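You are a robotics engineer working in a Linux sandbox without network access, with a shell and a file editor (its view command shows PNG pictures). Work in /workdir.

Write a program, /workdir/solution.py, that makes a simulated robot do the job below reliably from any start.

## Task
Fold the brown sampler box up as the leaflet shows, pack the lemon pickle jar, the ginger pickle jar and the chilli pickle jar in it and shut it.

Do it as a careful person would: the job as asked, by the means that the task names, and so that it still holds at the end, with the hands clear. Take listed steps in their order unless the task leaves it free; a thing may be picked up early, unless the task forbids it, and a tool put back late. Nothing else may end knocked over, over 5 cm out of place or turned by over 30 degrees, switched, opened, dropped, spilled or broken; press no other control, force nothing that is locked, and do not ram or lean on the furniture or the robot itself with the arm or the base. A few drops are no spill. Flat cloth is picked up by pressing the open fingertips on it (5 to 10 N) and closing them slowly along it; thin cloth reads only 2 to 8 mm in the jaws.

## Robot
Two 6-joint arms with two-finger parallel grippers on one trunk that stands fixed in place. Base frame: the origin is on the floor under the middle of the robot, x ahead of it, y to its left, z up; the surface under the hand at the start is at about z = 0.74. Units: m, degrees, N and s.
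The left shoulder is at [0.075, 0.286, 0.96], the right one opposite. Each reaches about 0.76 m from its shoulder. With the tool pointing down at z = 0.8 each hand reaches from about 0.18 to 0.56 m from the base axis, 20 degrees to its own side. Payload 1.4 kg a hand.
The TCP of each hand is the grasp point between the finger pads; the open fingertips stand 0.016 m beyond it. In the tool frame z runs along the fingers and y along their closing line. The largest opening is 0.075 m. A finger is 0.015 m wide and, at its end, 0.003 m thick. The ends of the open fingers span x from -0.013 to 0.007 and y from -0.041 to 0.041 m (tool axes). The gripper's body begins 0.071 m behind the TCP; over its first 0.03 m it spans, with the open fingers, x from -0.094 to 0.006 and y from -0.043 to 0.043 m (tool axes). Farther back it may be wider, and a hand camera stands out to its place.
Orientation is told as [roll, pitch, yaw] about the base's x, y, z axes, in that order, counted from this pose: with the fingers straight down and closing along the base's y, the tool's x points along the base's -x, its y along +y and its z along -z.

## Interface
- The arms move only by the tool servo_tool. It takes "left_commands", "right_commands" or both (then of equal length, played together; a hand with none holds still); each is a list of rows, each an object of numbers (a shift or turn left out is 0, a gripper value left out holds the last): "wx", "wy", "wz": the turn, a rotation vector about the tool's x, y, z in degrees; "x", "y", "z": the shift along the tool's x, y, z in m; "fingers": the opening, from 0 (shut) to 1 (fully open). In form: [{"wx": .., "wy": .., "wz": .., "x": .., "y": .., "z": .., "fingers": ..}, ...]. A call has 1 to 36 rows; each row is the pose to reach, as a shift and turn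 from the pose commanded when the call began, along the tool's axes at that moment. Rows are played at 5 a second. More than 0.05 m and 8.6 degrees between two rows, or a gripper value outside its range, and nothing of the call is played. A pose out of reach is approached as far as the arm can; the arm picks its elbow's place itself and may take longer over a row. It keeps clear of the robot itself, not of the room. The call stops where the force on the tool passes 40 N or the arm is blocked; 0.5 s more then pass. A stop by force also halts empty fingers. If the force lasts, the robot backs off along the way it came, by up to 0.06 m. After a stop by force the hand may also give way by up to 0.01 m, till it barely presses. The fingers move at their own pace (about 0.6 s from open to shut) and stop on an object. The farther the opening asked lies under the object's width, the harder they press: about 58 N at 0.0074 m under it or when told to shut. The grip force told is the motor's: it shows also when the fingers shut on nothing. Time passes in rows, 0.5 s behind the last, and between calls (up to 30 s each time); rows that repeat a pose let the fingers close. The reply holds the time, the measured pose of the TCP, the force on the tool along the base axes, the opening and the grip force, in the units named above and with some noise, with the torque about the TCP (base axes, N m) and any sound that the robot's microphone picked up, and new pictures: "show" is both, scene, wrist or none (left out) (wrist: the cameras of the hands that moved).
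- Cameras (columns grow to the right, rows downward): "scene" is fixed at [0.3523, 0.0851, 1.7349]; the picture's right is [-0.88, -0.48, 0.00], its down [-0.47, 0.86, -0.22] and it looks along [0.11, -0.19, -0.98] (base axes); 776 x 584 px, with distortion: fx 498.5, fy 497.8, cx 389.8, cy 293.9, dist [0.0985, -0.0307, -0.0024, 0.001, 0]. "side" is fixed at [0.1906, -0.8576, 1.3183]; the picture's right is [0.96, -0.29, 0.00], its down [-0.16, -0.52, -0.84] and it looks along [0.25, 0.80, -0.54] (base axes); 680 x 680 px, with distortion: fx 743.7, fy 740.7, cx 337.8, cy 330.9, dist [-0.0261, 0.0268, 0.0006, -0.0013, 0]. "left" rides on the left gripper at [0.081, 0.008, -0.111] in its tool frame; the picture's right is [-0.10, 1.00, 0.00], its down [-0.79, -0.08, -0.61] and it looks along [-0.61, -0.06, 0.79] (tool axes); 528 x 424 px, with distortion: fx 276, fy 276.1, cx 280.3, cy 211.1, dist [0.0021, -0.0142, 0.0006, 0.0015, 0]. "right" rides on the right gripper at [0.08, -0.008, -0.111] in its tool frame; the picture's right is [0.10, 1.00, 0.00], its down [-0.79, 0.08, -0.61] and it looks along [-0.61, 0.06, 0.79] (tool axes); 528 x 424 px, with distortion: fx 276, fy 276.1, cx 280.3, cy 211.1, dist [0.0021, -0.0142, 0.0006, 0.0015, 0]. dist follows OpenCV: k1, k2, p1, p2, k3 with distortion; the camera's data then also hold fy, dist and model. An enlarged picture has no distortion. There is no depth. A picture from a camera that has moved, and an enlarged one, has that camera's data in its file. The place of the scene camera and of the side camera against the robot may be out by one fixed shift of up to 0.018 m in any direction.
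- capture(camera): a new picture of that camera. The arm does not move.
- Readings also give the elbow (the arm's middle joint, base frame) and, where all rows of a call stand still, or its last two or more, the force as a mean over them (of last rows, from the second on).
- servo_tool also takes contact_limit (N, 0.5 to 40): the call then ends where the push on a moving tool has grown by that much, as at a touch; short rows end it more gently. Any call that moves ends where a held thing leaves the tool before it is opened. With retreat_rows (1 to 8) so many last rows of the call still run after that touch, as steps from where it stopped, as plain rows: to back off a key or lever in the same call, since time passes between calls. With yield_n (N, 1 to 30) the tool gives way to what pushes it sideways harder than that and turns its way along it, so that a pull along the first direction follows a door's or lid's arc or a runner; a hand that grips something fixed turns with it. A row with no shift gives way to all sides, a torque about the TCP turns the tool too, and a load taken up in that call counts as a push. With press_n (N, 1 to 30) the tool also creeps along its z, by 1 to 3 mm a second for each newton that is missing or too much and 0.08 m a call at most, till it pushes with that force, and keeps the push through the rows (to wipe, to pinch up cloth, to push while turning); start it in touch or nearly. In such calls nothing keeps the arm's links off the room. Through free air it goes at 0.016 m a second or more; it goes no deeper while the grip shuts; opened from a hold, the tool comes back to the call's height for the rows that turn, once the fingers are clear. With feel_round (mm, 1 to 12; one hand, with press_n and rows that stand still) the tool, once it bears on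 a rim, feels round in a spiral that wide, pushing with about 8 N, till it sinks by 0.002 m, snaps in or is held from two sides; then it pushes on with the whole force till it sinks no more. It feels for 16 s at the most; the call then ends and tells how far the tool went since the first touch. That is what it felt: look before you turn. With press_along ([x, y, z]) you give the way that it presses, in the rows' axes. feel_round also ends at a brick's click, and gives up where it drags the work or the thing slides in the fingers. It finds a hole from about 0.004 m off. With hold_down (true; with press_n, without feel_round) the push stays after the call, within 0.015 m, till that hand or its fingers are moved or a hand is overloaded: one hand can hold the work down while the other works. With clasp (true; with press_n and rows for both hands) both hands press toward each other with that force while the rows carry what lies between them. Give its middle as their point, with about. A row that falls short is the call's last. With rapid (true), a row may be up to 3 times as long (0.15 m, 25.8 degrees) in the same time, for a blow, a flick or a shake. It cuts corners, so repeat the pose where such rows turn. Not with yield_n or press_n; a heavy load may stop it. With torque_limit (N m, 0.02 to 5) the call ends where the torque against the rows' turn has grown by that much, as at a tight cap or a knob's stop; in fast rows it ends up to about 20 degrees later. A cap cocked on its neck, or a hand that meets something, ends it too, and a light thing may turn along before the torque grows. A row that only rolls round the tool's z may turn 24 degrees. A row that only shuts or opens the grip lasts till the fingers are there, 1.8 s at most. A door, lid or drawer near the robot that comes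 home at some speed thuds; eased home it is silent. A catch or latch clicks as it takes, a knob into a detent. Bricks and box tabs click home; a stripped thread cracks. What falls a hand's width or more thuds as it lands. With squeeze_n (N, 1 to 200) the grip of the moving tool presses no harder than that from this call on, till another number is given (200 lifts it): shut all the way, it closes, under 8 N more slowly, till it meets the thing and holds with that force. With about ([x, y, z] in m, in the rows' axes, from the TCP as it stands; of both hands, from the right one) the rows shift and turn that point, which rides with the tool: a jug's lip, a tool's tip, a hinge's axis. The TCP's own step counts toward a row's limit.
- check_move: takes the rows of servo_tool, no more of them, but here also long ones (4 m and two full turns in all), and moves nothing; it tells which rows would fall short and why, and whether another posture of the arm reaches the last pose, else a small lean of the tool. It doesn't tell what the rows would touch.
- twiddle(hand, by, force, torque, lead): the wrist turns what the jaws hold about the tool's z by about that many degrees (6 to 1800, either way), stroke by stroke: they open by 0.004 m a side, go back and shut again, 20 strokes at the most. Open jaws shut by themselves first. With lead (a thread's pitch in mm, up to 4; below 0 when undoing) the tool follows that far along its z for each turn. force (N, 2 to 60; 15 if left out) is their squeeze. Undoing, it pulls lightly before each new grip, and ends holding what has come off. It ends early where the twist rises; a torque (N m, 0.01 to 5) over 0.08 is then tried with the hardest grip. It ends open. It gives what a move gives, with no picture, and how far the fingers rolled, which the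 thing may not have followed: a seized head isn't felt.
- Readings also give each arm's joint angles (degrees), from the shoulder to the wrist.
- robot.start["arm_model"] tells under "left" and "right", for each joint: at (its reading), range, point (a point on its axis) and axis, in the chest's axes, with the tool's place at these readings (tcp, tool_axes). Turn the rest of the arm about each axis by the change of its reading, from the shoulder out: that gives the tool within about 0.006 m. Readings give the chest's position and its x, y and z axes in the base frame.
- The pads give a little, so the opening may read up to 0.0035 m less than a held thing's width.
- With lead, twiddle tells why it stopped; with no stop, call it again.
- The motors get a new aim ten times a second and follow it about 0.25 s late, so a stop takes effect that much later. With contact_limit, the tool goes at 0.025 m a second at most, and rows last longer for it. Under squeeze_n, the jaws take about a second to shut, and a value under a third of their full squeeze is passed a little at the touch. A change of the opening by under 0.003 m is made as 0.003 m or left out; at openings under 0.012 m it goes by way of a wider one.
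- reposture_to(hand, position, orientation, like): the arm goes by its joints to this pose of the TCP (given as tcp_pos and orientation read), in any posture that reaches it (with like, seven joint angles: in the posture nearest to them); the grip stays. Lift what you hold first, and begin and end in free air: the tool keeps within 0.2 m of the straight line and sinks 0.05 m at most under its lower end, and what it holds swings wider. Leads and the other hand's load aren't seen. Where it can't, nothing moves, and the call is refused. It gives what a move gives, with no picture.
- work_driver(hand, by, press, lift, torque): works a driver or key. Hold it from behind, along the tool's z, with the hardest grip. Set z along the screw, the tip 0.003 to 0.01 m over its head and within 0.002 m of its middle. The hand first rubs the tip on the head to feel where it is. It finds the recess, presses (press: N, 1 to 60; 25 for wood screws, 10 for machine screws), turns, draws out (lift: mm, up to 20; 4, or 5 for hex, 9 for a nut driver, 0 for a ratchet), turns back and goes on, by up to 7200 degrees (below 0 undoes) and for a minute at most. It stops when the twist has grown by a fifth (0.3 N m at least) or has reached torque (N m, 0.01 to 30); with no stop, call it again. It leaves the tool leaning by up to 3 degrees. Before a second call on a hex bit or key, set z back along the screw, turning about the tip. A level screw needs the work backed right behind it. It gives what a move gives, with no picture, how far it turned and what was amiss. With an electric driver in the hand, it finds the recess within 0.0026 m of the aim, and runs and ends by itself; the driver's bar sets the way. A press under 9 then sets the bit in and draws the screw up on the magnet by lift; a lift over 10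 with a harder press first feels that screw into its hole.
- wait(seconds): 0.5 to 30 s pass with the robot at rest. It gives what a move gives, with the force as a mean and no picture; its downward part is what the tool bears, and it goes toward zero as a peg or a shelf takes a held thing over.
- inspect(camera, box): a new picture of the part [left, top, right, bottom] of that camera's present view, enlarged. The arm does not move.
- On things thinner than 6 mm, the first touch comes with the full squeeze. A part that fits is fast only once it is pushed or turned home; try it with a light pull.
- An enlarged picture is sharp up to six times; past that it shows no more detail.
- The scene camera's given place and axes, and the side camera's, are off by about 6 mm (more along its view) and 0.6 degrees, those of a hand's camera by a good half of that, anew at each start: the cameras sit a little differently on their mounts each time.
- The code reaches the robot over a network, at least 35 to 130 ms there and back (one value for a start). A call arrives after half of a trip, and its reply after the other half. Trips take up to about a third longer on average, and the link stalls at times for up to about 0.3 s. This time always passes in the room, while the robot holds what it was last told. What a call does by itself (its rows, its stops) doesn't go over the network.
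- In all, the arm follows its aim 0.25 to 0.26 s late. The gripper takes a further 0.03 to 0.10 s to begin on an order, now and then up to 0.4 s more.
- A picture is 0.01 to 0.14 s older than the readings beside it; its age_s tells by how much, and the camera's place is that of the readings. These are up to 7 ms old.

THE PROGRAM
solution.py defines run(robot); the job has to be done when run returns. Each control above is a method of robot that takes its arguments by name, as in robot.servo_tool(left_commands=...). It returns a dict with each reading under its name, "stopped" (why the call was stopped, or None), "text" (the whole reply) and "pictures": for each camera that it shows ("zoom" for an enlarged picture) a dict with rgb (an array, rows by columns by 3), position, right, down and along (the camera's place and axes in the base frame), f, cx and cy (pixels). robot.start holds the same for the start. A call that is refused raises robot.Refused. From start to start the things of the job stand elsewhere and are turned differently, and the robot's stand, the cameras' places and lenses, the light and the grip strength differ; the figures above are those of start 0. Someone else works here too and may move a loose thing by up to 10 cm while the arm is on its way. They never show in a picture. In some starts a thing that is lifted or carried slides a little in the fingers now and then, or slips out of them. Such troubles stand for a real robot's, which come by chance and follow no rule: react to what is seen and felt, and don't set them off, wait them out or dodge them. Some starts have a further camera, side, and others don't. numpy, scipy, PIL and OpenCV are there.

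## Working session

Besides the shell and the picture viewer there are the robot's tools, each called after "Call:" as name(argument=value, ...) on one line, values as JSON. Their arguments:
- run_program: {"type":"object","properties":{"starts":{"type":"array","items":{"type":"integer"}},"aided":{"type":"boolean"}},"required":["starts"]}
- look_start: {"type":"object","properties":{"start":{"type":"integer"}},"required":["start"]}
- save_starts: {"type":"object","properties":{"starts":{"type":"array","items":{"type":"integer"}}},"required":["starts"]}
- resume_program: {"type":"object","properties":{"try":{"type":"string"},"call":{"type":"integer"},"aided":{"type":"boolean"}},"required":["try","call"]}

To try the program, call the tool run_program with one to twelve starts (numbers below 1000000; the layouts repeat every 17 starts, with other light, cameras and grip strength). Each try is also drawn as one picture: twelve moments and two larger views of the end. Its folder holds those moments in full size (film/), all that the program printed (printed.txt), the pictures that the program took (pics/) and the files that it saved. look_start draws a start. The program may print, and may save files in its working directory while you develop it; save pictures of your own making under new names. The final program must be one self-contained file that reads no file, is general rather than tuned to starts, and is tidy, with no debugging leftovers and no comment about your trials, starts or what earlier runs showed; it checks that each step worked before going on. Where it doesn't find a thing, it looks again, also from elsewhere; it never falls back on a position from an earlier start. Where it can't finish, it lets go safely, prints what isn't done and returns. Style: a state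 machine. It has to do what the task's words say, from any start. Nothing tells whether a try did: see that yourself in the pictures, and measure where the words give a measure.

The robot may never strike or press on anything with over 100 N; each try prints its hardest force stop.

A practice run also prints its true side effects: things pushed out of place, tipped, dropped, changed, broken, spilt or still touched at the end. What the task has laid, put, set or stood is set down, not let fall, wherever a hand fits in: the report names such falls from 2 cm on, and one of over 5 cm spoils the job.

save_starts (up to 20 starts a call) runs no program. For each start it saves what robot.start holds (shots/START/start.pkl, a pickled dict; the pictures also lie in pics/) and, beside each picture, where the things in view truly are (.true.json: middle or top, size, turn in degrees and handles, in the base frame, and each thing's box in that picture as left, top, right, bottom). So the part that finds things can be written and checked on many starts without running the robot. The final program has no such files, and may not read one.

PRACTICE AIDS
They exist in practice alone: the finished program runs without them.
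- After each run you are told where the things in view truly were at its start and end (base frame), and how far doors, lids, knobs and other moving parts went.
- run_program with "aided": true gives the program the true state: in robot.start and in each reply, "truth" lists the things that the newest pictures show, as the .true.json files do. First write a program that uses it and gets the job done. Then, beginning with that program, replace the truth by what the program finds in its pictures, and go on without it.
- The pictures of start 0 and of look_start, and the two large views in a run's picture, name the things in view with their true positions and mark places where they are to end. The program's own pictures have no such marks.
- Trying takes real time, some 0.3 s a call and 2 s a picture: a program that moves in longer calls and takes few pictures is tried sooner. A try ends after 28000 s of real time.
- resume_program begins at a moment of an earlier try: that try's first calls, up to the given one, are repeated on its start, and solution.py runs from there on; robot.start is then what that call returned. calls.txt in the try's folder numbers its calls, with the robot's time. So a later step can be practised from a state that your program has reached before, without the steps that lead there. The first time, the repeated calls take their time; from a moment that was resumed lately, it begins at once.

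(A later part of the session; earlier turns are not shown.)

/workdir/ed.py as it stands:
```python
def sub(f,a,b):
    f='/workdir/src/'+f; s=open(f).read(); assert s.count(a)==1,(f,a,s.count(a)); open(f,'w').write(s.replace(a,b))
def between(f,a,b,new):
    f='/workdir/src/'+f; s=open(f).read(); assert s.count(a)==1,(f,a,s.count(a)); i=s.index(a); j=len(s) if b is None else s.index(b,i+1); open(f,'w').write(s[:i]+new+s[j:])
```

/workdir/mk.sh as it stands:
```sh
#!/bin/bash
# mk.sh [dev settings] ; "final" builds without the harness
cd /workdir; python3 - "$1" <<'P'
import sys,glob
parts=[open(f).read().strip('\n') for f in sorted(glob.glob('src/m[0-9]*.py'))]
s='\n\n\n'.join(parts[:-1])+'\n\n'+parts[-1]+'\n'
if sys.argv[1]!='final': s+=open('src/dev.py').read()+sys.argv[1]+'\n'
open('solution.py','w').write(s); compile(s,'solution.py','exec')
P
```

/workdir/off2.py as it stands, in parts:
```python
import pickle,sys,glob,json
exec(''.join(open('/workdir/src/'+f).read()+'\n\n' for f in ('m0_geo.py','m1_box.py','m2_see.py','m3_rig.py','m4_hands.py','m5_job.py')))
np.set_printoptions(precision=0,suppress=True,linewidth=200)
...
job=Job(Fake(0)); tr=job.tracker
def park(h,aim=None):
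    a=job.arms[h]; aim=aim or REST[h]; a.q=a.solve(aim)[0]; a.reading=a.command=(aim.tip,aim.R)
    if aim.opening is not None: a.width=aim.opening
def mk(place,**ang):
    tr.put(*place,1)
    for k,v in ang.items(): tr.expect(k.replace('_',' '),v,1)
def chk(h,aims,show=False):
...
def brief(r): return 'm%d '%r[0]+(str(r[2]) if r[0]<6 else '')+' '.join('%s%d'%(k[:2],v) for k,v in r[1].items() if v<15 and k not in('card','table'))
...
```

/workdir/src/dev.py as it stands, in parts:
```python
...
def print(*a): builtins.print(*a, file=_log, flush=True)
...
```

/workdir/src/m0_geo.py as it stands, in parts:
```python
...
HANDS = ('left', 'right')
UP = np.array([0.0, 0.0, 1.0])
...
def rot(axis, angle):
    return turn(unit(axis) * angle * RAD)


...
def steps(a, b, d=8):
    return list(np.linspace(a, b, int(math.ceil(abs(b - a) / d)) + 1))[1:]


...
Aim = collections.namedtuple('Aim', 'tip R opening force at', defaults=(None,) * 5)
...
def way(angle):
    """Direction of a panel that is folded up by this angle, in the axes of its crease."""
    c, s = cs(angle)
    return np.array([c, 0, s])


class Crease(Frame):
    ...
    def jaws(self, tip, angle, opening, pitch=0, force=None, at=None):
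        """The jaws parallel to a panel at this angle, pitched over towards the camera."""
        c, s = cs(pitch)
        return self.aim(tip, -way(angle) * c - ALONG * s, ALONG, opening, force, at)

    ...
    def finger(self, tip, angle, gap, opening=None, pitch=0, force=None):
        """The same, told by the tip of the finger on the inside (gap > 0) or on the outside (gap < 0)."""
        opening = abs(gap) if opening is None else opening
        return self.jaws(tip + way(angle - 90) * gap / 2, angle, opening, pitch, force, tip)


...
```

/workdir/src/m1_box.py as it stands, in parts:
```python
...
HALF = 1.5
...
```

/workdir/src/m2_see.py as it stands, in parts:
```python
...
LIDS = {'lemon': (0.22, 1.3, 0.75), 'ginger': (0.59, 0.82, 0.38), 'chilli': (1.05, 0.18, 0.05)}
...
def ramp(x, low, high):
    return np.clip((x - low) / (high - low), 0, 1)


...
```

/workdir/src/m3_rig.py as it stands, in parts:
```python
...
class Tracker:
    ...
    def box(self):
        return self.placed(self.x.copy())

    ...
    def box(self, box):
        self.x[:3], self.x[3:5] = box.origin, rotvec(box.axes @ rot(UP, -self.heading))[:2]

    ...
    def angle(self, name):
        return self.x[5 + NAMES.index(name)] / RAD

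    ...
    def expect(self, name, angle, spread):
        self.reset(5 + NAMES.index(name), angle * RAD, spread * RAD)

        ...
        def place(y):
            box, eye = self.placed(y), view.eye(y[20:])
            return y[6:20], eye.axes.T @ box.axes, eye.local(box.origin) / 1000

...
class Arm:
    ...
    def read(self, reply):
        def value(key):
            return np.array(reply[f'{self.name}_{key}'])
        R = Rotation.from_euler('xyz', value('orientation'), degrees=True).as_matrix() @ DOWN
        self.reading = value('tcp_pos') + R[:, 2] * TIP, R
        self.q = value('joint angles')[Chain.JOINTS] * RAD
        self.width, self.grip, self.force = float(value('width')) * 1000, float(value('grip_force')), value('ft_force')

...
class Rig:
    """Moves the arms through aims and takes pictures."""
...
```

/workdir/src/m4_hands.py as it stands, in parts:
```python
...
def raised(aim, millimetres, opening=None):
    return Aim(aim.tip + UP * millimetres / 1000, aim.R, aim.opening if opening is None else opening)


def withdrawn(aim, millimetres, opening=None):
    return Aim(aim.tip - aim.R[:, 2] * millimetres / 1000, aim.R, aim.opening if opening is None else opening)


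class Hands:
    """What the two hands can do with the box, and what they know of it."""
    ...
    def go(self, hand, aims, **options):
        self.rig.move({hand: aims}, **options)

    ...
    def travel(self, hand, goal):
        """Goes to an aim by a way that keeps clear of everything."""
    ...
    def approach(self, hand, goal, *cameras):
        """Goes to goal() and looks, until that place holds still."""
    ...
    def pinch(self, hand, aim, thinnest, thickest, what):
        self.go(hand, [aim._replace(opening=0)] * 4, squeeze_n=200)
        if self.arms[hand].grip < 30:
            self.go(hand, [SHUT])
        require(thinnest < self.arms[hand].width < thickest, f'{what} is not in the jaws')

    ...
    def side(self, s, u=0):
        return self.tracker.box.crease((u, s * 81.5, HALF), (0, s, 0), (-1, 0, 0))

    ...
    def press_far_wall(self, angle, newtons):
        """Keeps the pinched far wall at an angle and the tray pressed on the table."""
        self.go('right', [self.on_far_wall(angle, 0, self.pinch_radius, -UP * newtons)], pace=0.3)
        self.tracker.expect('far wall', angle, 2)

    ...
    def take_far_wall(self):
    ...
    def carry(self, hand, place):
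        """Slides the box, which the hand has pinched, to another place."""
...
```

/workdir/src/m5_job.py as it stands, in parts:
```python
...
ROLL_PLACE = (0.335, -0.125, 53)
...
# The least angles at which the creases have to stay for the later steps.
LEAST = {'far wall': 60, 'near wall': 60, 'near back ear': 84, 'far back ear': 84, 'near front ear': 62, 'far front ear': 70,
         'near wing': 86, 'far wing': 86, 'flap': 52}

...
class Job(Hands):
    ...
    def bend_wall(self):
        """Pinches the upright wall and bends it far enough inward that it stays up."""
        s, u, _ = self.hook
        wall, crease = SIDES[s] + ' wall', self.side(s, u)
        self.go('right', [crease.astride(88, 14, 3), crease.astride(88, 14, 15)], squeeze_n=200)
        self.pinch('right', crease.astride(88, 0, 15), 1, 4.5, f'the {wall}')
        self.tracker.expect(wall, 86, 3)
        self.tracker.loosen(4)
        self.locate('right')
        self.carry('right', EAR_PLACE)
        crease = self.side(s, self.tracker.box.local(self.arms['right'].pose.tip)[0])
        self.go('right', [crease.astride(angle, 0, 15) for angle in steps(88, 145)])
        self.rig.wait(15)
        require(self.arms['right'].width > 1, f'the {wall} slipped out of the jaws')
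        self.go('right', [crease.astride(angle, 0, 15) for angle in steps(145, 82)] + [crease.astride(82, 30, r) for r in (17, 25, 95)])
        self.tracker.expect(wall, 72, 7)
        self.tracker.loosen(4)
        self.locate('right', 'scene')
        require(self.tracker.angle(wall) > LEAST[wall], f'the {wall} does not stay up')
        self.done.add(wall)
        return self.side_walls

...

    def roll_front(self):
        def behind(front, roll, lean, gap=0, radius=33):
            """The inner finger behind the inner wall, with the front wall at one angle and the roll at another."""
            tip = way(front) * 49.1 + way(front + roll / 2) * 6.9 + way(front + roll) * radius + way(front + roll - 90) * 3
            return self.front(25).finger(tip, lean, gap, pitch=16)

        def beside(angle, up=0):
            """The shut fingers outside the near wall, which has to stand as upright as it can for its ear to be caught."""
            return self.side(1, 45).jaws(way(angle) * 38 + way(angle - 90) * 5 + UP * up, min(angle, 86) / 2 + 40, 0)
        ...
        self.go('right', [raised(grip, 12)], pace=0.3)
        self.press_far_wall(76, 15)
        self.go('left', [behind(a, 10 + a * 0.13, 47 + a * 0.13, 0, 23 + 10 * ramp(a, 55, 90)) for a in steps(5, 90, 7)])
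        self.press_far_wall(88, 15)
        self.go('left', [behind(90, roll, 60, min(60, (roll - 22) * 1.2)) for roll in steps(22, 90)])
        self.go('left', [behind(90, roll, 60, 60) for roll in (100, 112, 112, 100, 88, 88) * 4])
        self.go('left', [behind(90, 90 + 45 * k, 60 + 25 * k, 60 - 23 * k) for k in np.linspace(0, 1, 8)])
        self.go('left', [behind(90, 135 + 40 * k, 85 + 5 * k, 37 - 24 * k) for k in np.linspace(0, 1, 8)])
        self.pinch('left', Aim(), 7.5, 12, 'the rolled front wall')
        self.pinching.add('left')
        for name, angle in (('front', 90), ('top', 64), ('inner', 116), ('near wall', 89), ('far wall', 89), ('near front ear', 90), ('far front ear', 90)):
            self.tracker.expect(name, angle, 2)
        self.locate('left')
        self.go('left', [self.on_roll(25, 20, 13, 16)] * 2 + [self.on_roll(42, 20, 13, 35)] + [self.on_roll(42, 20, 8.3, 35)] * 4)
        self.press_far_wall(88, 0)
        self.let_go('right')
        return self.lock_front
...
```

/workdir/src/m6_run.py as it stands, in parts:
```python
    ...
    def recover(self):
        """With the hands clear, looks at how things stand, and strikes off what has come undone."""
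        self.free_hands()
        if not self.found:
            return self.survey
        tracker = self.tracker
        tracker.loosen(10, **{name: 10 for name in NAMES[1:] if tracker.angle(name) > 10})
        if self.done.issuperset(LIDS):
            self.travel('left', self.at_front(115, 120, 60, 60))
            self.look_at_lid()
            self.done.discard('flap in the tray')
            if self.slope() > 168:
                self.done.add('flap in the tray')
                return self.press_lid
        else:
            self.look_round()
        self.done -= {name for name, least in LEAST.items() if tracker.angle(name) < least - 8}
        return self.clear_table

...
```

```bash
cd /workdir && cat > /tmp/e.py <<'E'
exec(open('/workdir/ed.py').read())
sub('m5_job.py',"""LEAST = {'far wall': 60, 'near wall': 60, 'near back ear': 84, 'far back ear': 84, 'near front ear': 62, 'far front ear': 70,
         'near wing': 86, 'far wing': 86, 'flap': 52}""","""LEAST = {'near back ear': 84, 'far back ear': 84, 'near front ear': 62, 'far front ear': 70, 'near wing': 86, 'far wing': 86, 'flap': 52}""")
sub('m5_job.py',"> LEAST[wall],","> 60,")
sub('m6_run.py',"if tracker.angle(name) < least - 8}","if tracker.angle(name) < least - 8 and ('ear' not in name or tracker.angle('front') < 20)}")
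between('m5_job.py',"    def roll_front(self):","        self.pinch('left', Aim()",'''    def get_under_front(self):
        """Sets the near wall upright; then the right hand lifts the tray so that the left fingers get under the front wall."""
        def beside(angle, up=0):
            return self.side(1, 45).jaws(way(angle) * 38 + way(angle - 90) * 5 + UP * up, min(angle, 86) / 2 + 40, 0)

        def low(u, z):
            return self.front(25).jaws((u - 86.5, 0, z - HALF), 47, 0, 18)

        self.approach('left', lambda: beside(40, 45))
        self.go('left', [beside(40)] + [beside(angle) for angle in steps(40, 96) + [96] * 3 + steps(96, 55, 3)] + [beside(40), beside(40, 45)])
        self.tracker.expect('near wall', 73, 4)
        self.approach('left', lambda: low(205, 70))
        grip = self.arms['right'].pose
        self.go('right', [raised(grip, 26)._replace(R=rot(self.tracker.box.axes[:, 1], -6) @ grip.R)], pace=0.25)
        self.go('left', [low(212, 40), low(210, 11), low(168, 9)])
        self.go('right', [raised(grip, 12)], pace=0.3)

    def roll_front(self):
        """One left finger raises the front wall and rolls the inner wall over the ears; the other backs the front wall.
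        The inner wall is rocked on the way, which lets an ear that it has caught creep back into its place."""
        def behind(front, roll):
            """The inner finger behind the inner wall, with the front wall at one angle and the roll at another."""
            radius = 23 + 10 * max(ramp(front, 55, 90), ramp(roll, 22, 60))
            tip = way(front) * 49.1 + way(front + roll / 2) * 6.9 + way(front + roll) * radius + way(front + roll - 90) * 3
            return self.front(25).finger(tip, min(60, 40 + 0.05 * front + 0.7 * roll), 60 * ramp(roll, 22, 72), pitch=16), tip

        def closing(roll):
            lean, gap = np.interp(roll, (90, 135, 175), (60, 85, 90)), np.interp(roll, (90, 135, 175), (60, 37, 13))
            return self.front(25).finger(behind(90, roll)[1], lean, gap, pitch=16)

        self.take_far_wall()
        self.carry('right', ROLL_PLACE)
        front, roll = self.tracker.angle('front'), min(90, self.tracker.angle('top') + self.tracker.angle('inner'))
        if front < 20:
            self.get_under_front()
            front, roll = 5, 10
        else:
            entry = behind(front - 8, roll - 12)[0]
            self.travel('left', withdrawn(entry, 60))
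            self.go('left', [entry])
        self.press_far_wall(76, 15)
        self.go('left', [behind(a, max(roll, 10 + a * 0.13))[0] for a in steps(front, 90, 7)])
        self.press_far_wall(88, 15)
        self.go('left', [behind(90, a)[0] for a in steps(max(roll, 22), 90) + [100, 112, 112, 100, 88, 88] * 4])
        self.go('left', [closing(a) for a in steps(84, 175, 6)])
''')
s=open('src/m5_job.py').read()
s=s.replace('''            radius = 23 + 10 * max(ramp(front, 55, 90), ramp(roll, 22, 60))
            tip = way(front) * 49.1 + way(front + roll / 2) * 6.9 + way(front + roll) * radius + way(front + roll - 90) * 3
            return self.front(25).finger(tip, min(60, 40 + 0.05 * front + 0.7 * roll), 60 * ramp(roll, 22, 72), pitch=16), tip

        def closing(roll):
            lean, gap = np.interp(roll, (90, 135, 175), (60, 85, 90)), np.interp(roll, (90, 135, 175), (60, 37, 13))
            return self.front(25).finger(behind(90, roll)[1], lean, gap, pitch=16)
''','''            radius = 23 + 10 * max(ramp(front, 55, 90), ramp(roll, 22, 60))
            tip = way(front) * 49.1 + way(front + roll / 2) * 6.9 + way(front + roll) * radius + way(front + roll - 90) * 3
            lean, gap = np.interp(closing, (90, 135, 175), (60, 85, 90)), np.interp(closing, (90, 135, 175), (60, 37, 13))
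            return self.front(25).finger(tip, lean - 13 * ramp(roll, 22, 10), gap * ramp(roll, 22, 72), pitch=16)
''').replace("def behind(front, roll):","def behind(front, roll, closing=0):").replace("behind(front - 8, roll - 12)[0]","behind(front - 8, roll - 12)").replace("10 + a * 0.13))[0]","10 + a * 0.13))").replace("behind(90, a)[0]","behind(90, a)").replace("[closing(a) for a in","[behind(90, a, a) for a in")
open('src/m5_job.py','w').write(s)
E
python3 /tmp/e.py && ./mk.sh "" && cat > /tmp/t.py <<'E'
exec(open('/workdir/off2.py').read())
def require(c,p): pass
def move(s,ways,**k):
    for h,aims in ways.items():
        A=[x for x in aims if x.tip is not None]
        if A: print(h[0],len(A),brief(chk(h,A)),end='; '); park(h,A[-1]._replace(opening=None))
Rig.move=move; Hands.travel=lambda s,h,g: s.go(h,[g]); Hands.locate=lambda s,*a,**k:None
for f,r in ((0,0),(25,15),(48,20),(50,96),(88,96)):
    mk(ROLL_PLACE,near_wall=76,far_wall=76,front=f,top=r/2,inner=r/2); job.pinching=set(); job.done=set(LIDS)
    for h in HANDS: park(h)
    job.roll_front(); print('\n')
E
python3 /tmp/t.py | cut -c1-420
```

```text
r 1 m48 ; r 1 m55 ; r 4 m55 ; l 1 m13 ch13; l 27 m13 ch-13; l 1 m42 wa9; r 1 m52 ; l 3 m42 wa2; r 1 m56 ; r 1 m55 ; l 13 m45 ; r 1 m44 ; l 33 m55 ; l 16 m57 ; l 7 m57 ; r 1 m44 ; r 5 m44 ; 

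r 1 m48 ; r 1 m55 ; r 4 m55 ; l 1 m41 wa13; l 1 m43 ; r 1 m55 ; l 10 m49 ; r 1 m44 ; l 33 m55 ; l 16 m57 ; l 7 m57 ; r 1 m44 ; r 5 m44 ; 

r 1 m48 ; r 1 m55 ; r 4 m55 ; l 1 m39 ; l 1 m44 ; r 1 m55 ; l 6 m53 ; r 1 m44 ; l 33 m55 ; l 16 m57 ; l 7 m57 ; r 1 m44 ; r 5 m44 ; 

r 1 m48 ; r 1 m55 ; r 4 m55 ; l 1 m44 ; l 1 m54 ; r 1 m55 ; l 6 m57 ; r 1 m44 ; l 24 m59 ; l 16 m57 ; l 7 m57 ; r 1 m44 ; r 5 m44 ; 

r 1 m48 ; r 1 m55 ; r 4 m55 ; l 1 m50 ; l 1 m59 ; r 1 m55 ; l 1 m60 ; r 1 m44 ; l 24 m59 ; l 16 m57 ; l 7 m57 ; r 1 m44 ; r 5 m44 ; 
```

```bash
cd /workdir && cat > br.py <<'E'
import sys,glob,re,time
n=sys.argv[1] if len(sys.argv)>1 else sorted(glob.glob('/workdir/runs/*'))[-1].split('/')[-1][:3]; ctx=int(sys.argv[2]) if len(sys.argv)>2 else 2
AB=dict(survey='su',clear_table='ct',side_walls='',pull_blank='PULL',claw_wall='c',bend_wall='b',back_ears='be',front_ears='fe',roll_front='ro',lock_front='lo',back_wall='bw',crease_lid='cl',wings='wi',flap='fl',pack='pa',lower_lid='ll',tuck_flap='tf',press_lid='pl',inspect='in',recover='REC')
for d in sorted(glob.glob('/workdir/runs/%s_*'%n)):
    try: L=open(d+'/log.txt').read().split('\n')
    except OSError: print(d,'no log'); continue
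    st=int(d.split('start')[1]); S=[]
    for l in L:
        m=re.match(r'== (\w+) call (\d+)',l)
        if m and AB.get(m[1],m[1]): S.append(AB.get(m[1],m[1])+(m[2] if m[1] not in('claw_wall',) else ''))
    print('##',d.split('/')[-1],'L%d'%(st%17),' '.join(S),[l for l in L if l.startswith('END')])
    show=set()
    for i,l in enumerate(L):
        if l.startswith('TROUBLE'): show|=set(range(i-ctx,i+2))
        if l.startswith(('   !','Trace','The box','Not done',' File','  File')) and 'heard: click' not in l or 'Error' in l: show.add(i)
    for i in sorted(show):
        if 0<=i<len(L) and not L[i].startswith('=='): print(L[i][:210])
print(time.strftime('%H:%M'))
E
./mk.sh ""
```

```text
(no output)
```

Call:
run_program(starts=[20,22,27,31], aided=true)

```text
start 20: the program ran to its end; ended at 267 s after 128 calls; force stops 1, the hardest at 40 N; side effects: none; picture: runs/099_start20/film.png
truly, at the start (base frame, m): brown sampler box middle [0.433, -0.123, 0.741], turned 160.0 degrees; lemon pickle jar middle [0.723, 0.001, 0.76], turned 47.0 degrees; brown sampler box inside top [0.433, -0.124, 0.743], turned 160.0 degrees; ginger pickle jar middle [0.615, 0.078, 0.76], turned 175.0 degrees; chilli pickle jar middle [0.593, 0.179, 0.76], turned 28.0 degrees; brown sampler box right back ear middle [0.296, -0.19, 0.741], turned to 0.0 degrees (shut 90.0, open 0.0); brown sampler box back wall middle [0.395, -0.227, 0.741], turned to -0.0 degrees (shut 90.0, open 0.0); brown sampler box right side middle [0.334, -0.086, 0.741], turned to 0.0 degrees (shut 90.0, open 0.0); brown sampler box right lid wing middle [0.267, -0.297, 0.741], turned to 0.0 degrees (shut 90.0, open 0.0); brown sampler box lid middle [0.359, -0.327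, 0.741], turned to 0.0 degrees (shut 90.0, open 0.0); brown sampler box left back ear middle [0.495, -0.263, 0.741], turned to 0.0 degrees (shut 90.0, open 0.0); brown sampler box left side middle [0.533, -0.159, 0.741], turned to 0.0 degrees (shut 90.0, open 0.0); brown sampler box right front ear middle [0.373, 0.019, 0.741], turned to -0.0 degrees (shut 90.0, open 0.0); brown sampler box left lid wing middle [0.448, -0.363, 0.741], turned to 0.0 degrees (shut 90.0, open 0.0); brown sampler box front wall middle [0.472, -0.018, 0.741], turned to -0.0 degrees (shut 90.0, open 0.0); brown sampler box wall top middle [0.481, 0.008, 0.741], turned to -0.0 degrees (shut 90.0, open 0.0)
truly, at the end (base frame, m): brown sampler box middle [0.37, -0.499, 0.868], turned 82.0 degrees; lemon pickle jar middle [0.723, 0.001, 0.76], turned 47.0 degrees; brown sampler box inside top [0.368, -0.498, 0.868], turned 82.0 degrees; ginger pickle jar middle [0.615, 0.078, 0.76], turned 175.0 degrees; chilli pickle jar middle [0.593, 0.179, 0.76], turned 28.0 degrees; brown sampler box right back ear middle [0.275, -0.397, 0.838], turned to 0.9 degrees (shut 90.0, open 0.0); brown sampler box right side middle [0.371, -0.412, 0.89], turned to 77.6 degrees (shut 90.0, open 0.0); brown sampler box back wall middle [0.273, -0.483, 0.816], turned to 2.5 degrees (shut 90.0, open 0.0); brown sampler box left back ear middle [0.25, -0.569, 0.835], turned to -6.1 degrees (shut 90.0, open 0.0); brown sampler box left side middle [0.346, -0.581, 0.888], turned to 83.0 degrees (shut 90.0, open 0.0); brown sampler box right lid wing middle [0.186, -0.373, 0.779], turned to -1.3 degrees (shut 90.0, open 0.0); brown sampler box lid middle [0.175, -0.468, 0.779], turned to 7.5 degrees (shut 90.0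, open 0.0); brown sampler box right front ear middle [0.469, -0.427, 0.944], turned to 0.5 degrees (shut 90.0, open 0.0); brown sampler box front wall middle [0.466, -0.514, 0.922], turned to 2.1 degrees (shut 90.0, open 0.0); brown sampler box wall top middle [0.49, -0.518, 0.936], turned to 2.9 degrees (shut 90.0, open 0.0); brown sampler box left lid wing middle [0.158, -0.563, 0.777], turned to 0.1 degrees (shut 90.0, open 0.0)
truly, parts that move: brown sampler box right back ear turns from 90 (shut) to 0 (open) degrees: 0 at the start, -8.9 to 2.8 on the way, 0.9 at the end; brown sampler box back wall turns from 90 (shut) to 0 (open) degrees: -0 at the start, -2.7 to 2.5 on the way, 2.5 at the end; brown sampler box right side turns from 90 (shut) to 0 (open) degrees: 0 at the start, 0 to 141 on the way, 77.6 at the end; brown sampler box right lid wing turns from 90 (shut) to 0 (open) degrees: 0 at the start, -1.3 to 1 on the way, -1.3 at the end; brown sampler box lid turns from 90 (shut) to 0 (open) degrees: 0 at the start, -0.7 to 7.5 on the way, 7.5 at the end; brown sampler box left back ear turns from 90 (shut) to 0 (open) degrees: 0 at the start, -17.6 to 0.3 on the way, -6.1 at the end; brown sampler box left side turns from 90 (shut) to 0 (open) degrees: 0 at the start, -0.1 to 143.9 on the way, 83 at the end; brown sampler box right front ear turns from 90 (shut) to 0 (open) degrees: -0 at the start, -8.8 to 1.4 on the way, 0.5 at the end

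start 22: the program ran to its end; ended at 213 s after 110 calls; force stops 1, the hardest at 40 N; side effects: sampler lid is still touched; sampler right side is still touched; sampler right front ear is still touched; picture: runs/099_start22/film.png
truly, at the start (base frame, m): brown sampler box middle [0.308, -0.092, 0.741], turned 136.0 degrees; lemon pickle jar middle [0.474, 0.193, 0.76], turned 18.0 degrees; brown sampler box inside top [0.307, -0.093, 0.743], turned 136.0 degrees; ginger pickle jar middle [0.609, 0.067, 0.76], turned -161.0 degrees; chilli pickle jar middle [0.706, 0.008, 0.76], turned -179.0 degrees; brown sampler box left side middle [0.385, -0.165, 0.741], turned to 0.0 degrees (shut 90.0, open 0.0); brown sampler box back wall middle [0.231, -0.172, 0.741], turned to -0.0 degrees (shut 90.0, open 0.0); brown sampler box left back ear middle [0.308, -0.245, 0.741], turned to 0.0 degrees (shut 90.0, open 0.0); brown sampler box front wall middle [0.385, -0.011, 0.741], turned to -0.0 degrees (shut 90.0, open 0.0); brown sampler box right side middle [0.231, -0.018, 0.741], turned to 0.0 degrees (shut 90.0, open 0.0); brown sampler box left front ear middle [0.462, -0.083, 0.741], turned to -0.0 degrees (shut 90.0, open 0.0); brown sampler box wall top middle [0.404, 0.009, 0.741], turned to -0.0 degrees (shut 90.0, open 0.0); brown sampler box right back ear middle [0.155, -0.099, 0.741], turned to 0.0 degrees (shut 90.0, open 0.0); brown sampler box right front ear middle [0.309, 0.063, 0.741], turned to -0.0 degrees (shut 90.0, open 0.0); brown sampler box inner wall middle [0.423, 0.029, 0.741], turned to 0.0 degrees (shut 90.0, open 0.0); brown sampler box lid middle [0.158, -0.249, 0.741], turned to 0.0 degrees (shut 90.0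, open 0.0)
truly, at the end (base frame, m): brown sampler box middle [0.319, -0.502, 0.947], turned 85.0 degrees; lemon pickle jar middle [0.474, 0.193, 0.76], turned 18.0 degrees; brown sampler box inside top [0.317, -0.502, 0.947], turned 85.0 degrees; ginger pickle jar middle [0.609, 0.067, 0.76], turned -161.0 degrees; chilli pickle jar middle [0.706, 0.008, 0.76], turned -179.0 degrees; brown sampler box right side middle [0.313, -0.421, 0.968], turned to 91.7 degrees (shut 90.0, open 0.0); brown sampler box right front ear middle [0.408, -0.423, 1.027], turned to -10.4 degrees (shut 90.0, open 0.0); brown sampler box right back ear middle [0.219, -0.413, 0.909], turned to 0.3 degrees (shut 90.0, open 0.0); brown sampler box front wall middle [0.413, -0.51, 1.006], turned to 0.6 degrees (shut 90.0, open 0.0); brown sampler box back wall middle [0.23, -0.495, 0.882], turned to -18.7 degrees (shut 90.0, open 0.0); brown sampler box wall top middle [0.436, -0.512, 1.021], turned to 0.9 degrees (shut 90.0, open 0.0); brown sampler box left side middle [0.299, -0.586, 0.968], turned to 80.3 degrees (shut 90.0, open 0.0); brown sampler box inner wall middle [0.459, -0.514, 1.037], turned to 0.7 degrees (shut 90.0, open 0.0); brown sampler box left front ear middle [0.394, -0.594, 1.027], turned to 1.1 degrees (shut 90.0, open 0.0); brown sampler box left back ear middle [0.206, -0.579, 0.909], turned to -1.0 degrees (shut 90.0, open 0.0); brown sampler box right lid wing middle [0.167, -0.393, 0.799], turned to -1.5 degrees (shut 90.0, open 0.0)
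truly, parts that move: brown sampler box left side turns from 90 (shut) to 0 (open) degrees: 0 at the start, 0 to 136 on the way, 80.3 at the end; brown sampler box back wall turns from 90 (shut) to 0 (open) degrees: -0 at the start, -18.9 to 1 on the way, -18.7 at the end; brown sampler box left back ear turns from 90 (shut) to 0 (open) degrees: 0 at the start, -3.1 to 0.1 on the way, -1 at the end; brown sampler box front wall turns from 90 (shut) to 0 (open) degrees: -0 at the start, -0 to 0.8 on the way, 0.6 at the end; brown sampler box right side turns from 90 (shut) to 0 (open) degrees: 0 at the start, 0 to 139.2 on the way, 91.7 at the end; brown sampler box left front ear turns from 90 (shut) to 0 (open) degrees: -0 at the start, -3.1 to 1.3 on the way, 1.1 at the end; brown sampler box wall top turns from 90 (shut) to 0 (open) degrees: -0 at the start, -0.2 to 1 on the way, 0.9 at the end; brown sampler box right back ear turns from 90 (shut) to 0 (open) degrees: 0 at the start, -9.7 to 1 on the way, 0.3 at the end

start 27: the program ran to its end; ended at 574 s after 280 calls; force stops 0; side effects: taster ginger is still touched; picture: runs/099_start27/film.png
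truly, at the start (base frame, m): brown sampler box middle [0.443, 0.019, 0.741], turned 140.0 degrees; lemon pickle jar middle [0.639, 0.212, 0.76], turned -66.0 degrees; brown sampler box inside top [0.442, 0.018, 0.743], turned 140.0 degrees; ginger pickle jar middle [0.679, 0.127, 0.76], turned 172.0 degrees; chilli pickle jar middle [0.747, -0.003, 0.76], turned -141.0 degrees; brown sampler box back wall middle [0.372, -0.067, 0.741], turned to -0.0 degrees (shut 90.0, open 0.0); brown sampler box lid middle [0.305, -0.148, 0.741], turned to 0.0 degrees (shut 90.0, open 0.0); brown sampler box right front ear middle [0.434, 0.173, 0.741], turned to -0.0 degrees (shut 90.0, open 0.0); brown sampler box right back ear middle [0.291, 0.001, 0.741], turned to 0.0 degrees (shut 90.0, open 0.0); brown sampler box right lid wing middle [0.229, -0.089, 0.741], turned to 0.0 degrees (shut 90.0, open 0.0); brown sampler box right side middle [0.362, 0.087, 0.741], turned to 0.0 degrees (shut 90.0, open 0.0); brown sampler box left lid wing middle [0.377, -0.212, 0.741], turned to 0.0 degrees (shut 90.0, open 0.0); brown sampler box left back ear middle [0.454, -0.134, 0.741], turned to 0.0 degrees (shut 90.0, open 0.0); brown sampler box lid flap middle [0.24, -0.226, 0.741], turned to 0.0 degrees (shut 90.0, open 0.0); brown sampler box front wall middle [0.514, 0.105, 0.741], turned to -0.0 degrees (shut 90.0, open 0.0); brown sampler box wall top middle [0.532, 0.126, 0.741], turned to -0.0 degrees (shut 90.0, open 0.0)
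truly, at the end (base frame, m): brown sampler box middle [0.392, -0.028, 0.741], turned 166.0 degrees; lemon pickle jar middle [0.639, 0.212, 0.76], turned -66.0 degrees; brown sampler box inside top [0.392, -0.03, 0.743], turned 166.0 degrees; ginger pickle jar middle [0.677, 0.127, 0.76], turned 171.0 degrees; chilli pickle jar middle [0.747, -0.003, 0.76], turned -141.0 degrees; brown sampler box lid flap middle [0.337, -0.245, 0.898], turned to 66.1 degrees (shut 90.0, open 0.0); brown sampler box left front ear middle [0.464, 0.04, 0.767], turned to 89.6 degrees (shut 90.0, open 0.0); brown sampler box lid middle [0.347, -0.207, 0.816], turned to 41.9 degrees (shut 90.0, open 0.0); brown sampler box left side middle [0.471, -0.048, 0.766], turned to 88.7 degrees (shut 90.0, open 0.0); brown sampler box front wall middle [0.413, 0.056, 0.766], turned to 89.6 degrees (shut 90.0, open 0.0); brown sampler box right lid wing middle [0.277, -0.176, 0.83], turned to 94.9 degrees (shut 90.0, open 0.0); brown sampler box wall top middle [0.412, 0.053, 0.791], turned to 77.3 degrees (shut 90.0, open 0.0); brown sampler box inner wall middle [0.412, 0.049, 0.768], turned to 101.7 degrees (shut 90.0, open 0.0); brown sampler box left lid wing middle [0.424, -0.213, 0.83], turned to 92.4 degrees (shut 90.0, open 0.0); brown sampler box right front ear middle [0.361, 0.065, 0.767], turned to 89.6 degrees (shut 90.0, open 0.0); brown sampler box left back ear middle [0.424, -0.123, 0.767], turned to 88.7 degrees (shut 90.0, open 0.0)
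truly, parts that move: brown sampler box back wall turns from 90 (shut) to 0 (open) degrees: -0 at the start, -1.7 to 28.4 on the way, 10.9 at the end; brown sampler box lid turns from 90 (shut) to 0 (open) degrees: 0 at the start, -3 to 58.2 on the way, 41.9 at the end; brown sampler box right front ear turns from 90 (shut) to 0 (open) degrees: -0 at the start, -1 to 93.7 on the way, 89.6 at the end; brown sampler box right back ear turns from 90 (shut) to 0 (open) degrees: 0 at the start, -1.5 to 120.2 on the way, 88.3 at the end; brown sampler box right lid wing turns from 90 (shut) to 0 (open) degrees: 0 at the start, 0 to 172 on the way, 94.9 at the end; brown sampler box right side turns from 90 (shut) to 0 (open) degrees: 0 at the start, 0 to 133.4 on the way, 88.7 at the end; brown sampler box left lid wing turns from 90 (shut) to 0 (open) degrees: 0 at the start, 0 to 168.7 on the way, 92.4 at the end; brown sampler box left back ear turns from 90 (shut) to 0 (open) degrees: 0 at the start, -3.1 to 90.9 on the way, 88.7 at the end

start 31: the program ran to its end; ended at 208 s after 114 calls; force stops 4, the hardest at 40 N; side effects: sampler is still touched; picture: runs/099_start31/film.png
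truly, at the start (base frame, m): brown sampler box middle [0.38, -0.14, 0.741], turned 120.0 degrees; lemon pickle jar middle [0.677, 0.054, 0.76], turned 36.0 degrees; brown sampler box inside top [0.378, -0.141, 0.743], turned 120.0 degrees; ginger pickle jar middle [0.641, -0.028, 0.76], turned 103.0 degrees; chilli pickle jar middle [0.518, 0.064, 0.76], turned -40.0 degrees; brown sampler box right front ear middle [0.424, 0.008, 0.741], turned to -0.0 degrees (shut 90.0, open 0.0); brown sampler box right side middle [0.326, -0.048, 0.741], turned to 0.0 degrees (shut 90.0, open 0.0); brown sampler box back wall middle [0.283, -0.196, 0.741], turned to -0.0 degrees (shut 90.0, open 0.0); brown sampler box right back ear middle [0.231, -0.103, 0.741], turned to 0.0 degrees (shut 90.0, open 0.0); brown sampler box left back ear middle [0.337, -0.287, 0.741], turned to 0.0 degrees (shut 90.0, open 0.0); brown sampler box lid middle [0.191, -0.249, 0.741], turned to 0.0 degrees (shut 90.0, open 0.0); brown sampler box right lid wing middle [0.141, -0.167, 0.741], turned to 0.0 degrees (shut 90.0, open 0.0); brown sampler box left side middle [0.433, -0.232, 0.741], turned to 0.0 degrees (shut 90.0, open 0.0); brown sampler box front wall middle [0.476, -0.084, 0.741], turned to -0.0 degrees (shut 90.0, open 0.0); brown sampler box wall top middle [0.5, -0.07, 0.741], turned to -0.0 degrees (shut 90.0, open 0.0); brown sampler box inner wall middle [0.524, -0.057, 0.741], turned to 0.0 degrees (shut 90.0, open 0.0)
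truly, at the end (base frame, m): brown sampler box middle [0.364, -0.123, 0.741], turned 119.0 degrees; lemon pickle jar middle [0.677, 0.054, 0.76], turned 36.0 degrees; brown sampler box inside top [0.362, -0.124, 0.743], turned 119.0 degrees; ginger pickle jar middle [0.641, -0.028, 0.76], turned 103.0 degrees; chilli pickle jar middle [0.535, 0.135, 0.76], turned -33.0 degrees; brown sampler box right side middle [0.321, -0.045, 0.765], turned to 72.9 degrees (shut 90.0, open 0.0); brown sampler box right front ear middle [0.42, 0.009, 0.765], turned to 0.3 degrees (shut 90.0, open 0.0); brown sampler box right back ear middle [0.224, -0.099, 0.765], turned to 0.3 degrees (shut 90.0, open 0.0); brown sampler box front wall middle [0.462, -0.07, 0.742], turned to 0.2 degrees (shut 90.0, open 0.0); brown sampler box back wall middle [0.266, -0.177, 0.742], turned to 0.0 degrees (shut 90.0, open 0.0); brown sampler box wall top middle [0.486, -0.056, 0.742], turned to -0.1 degrees (shut 90.0, open 0.0); brown sampler box inner wall middle [0.51, -0.043, 0.742], turned to -0.0 degrees (shut 90.0, open 0.0); brown sampler box left side middle [0.415, -0.216, 0.742], turned to 0.2 degrees (shut 90.0, open 0.0); brown sampler box right lid wing middle [0.124, -0.145, 0.742], turned to 0.3 degrees (shut 90.0, open 0.0); brown sampler box left front ear middle [0.514, -0.162, 0.742], turned to 0.2 degrees (shut 90.0, open 0.0); brown sampler box left back ear middle [0.318, -0.269, 0.742], turned to 0.9 degrees (shut 90.0, open 0.0)
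truly, parts that move: brown sampler box right front ear turns from 90 (shut) to 0 (open) degrees: -0 at the start, -10.6 to 0.5 on the way, 0.3 at the end; brown sampler box right side turns from 90 (shut) to 0 (open) degrees: 0 at the start, 0 to 139.7 on the way, 72.9 at the end; brown sampler box back wall turns from 90 (shut) to 0 (open) degrees: -0 at the start, -0 to 0.3 on the way, 0 at the end; brown sampler box right back ear turns from 90 (shut) to 0 (open) degrees: 0 at the start, -10.5 to 0.6 on the way, 0.3 at the end; brown sampler box left back ear turns from 90 (shut) to 0 (open) degrees: 0 at the start, 0 to 1.3 on the way, 0.9 at the end; brown sampler box lid turns from 90 (shut) to 0 (open) degrees: 0 at the start, -0.1 to 0 on the way, 0 at the end; brown sampler box right lid wing turns from 90 (shut) to 0 (open) degrees: 0 at the start, 0 to 0.3 on the way, 0.3 at the end; brown sampler box left side turns from 90 (shut) to 0 (open) degrees: 0 at the start, 0 to 0.2 on the way, 0.2 at the end
```

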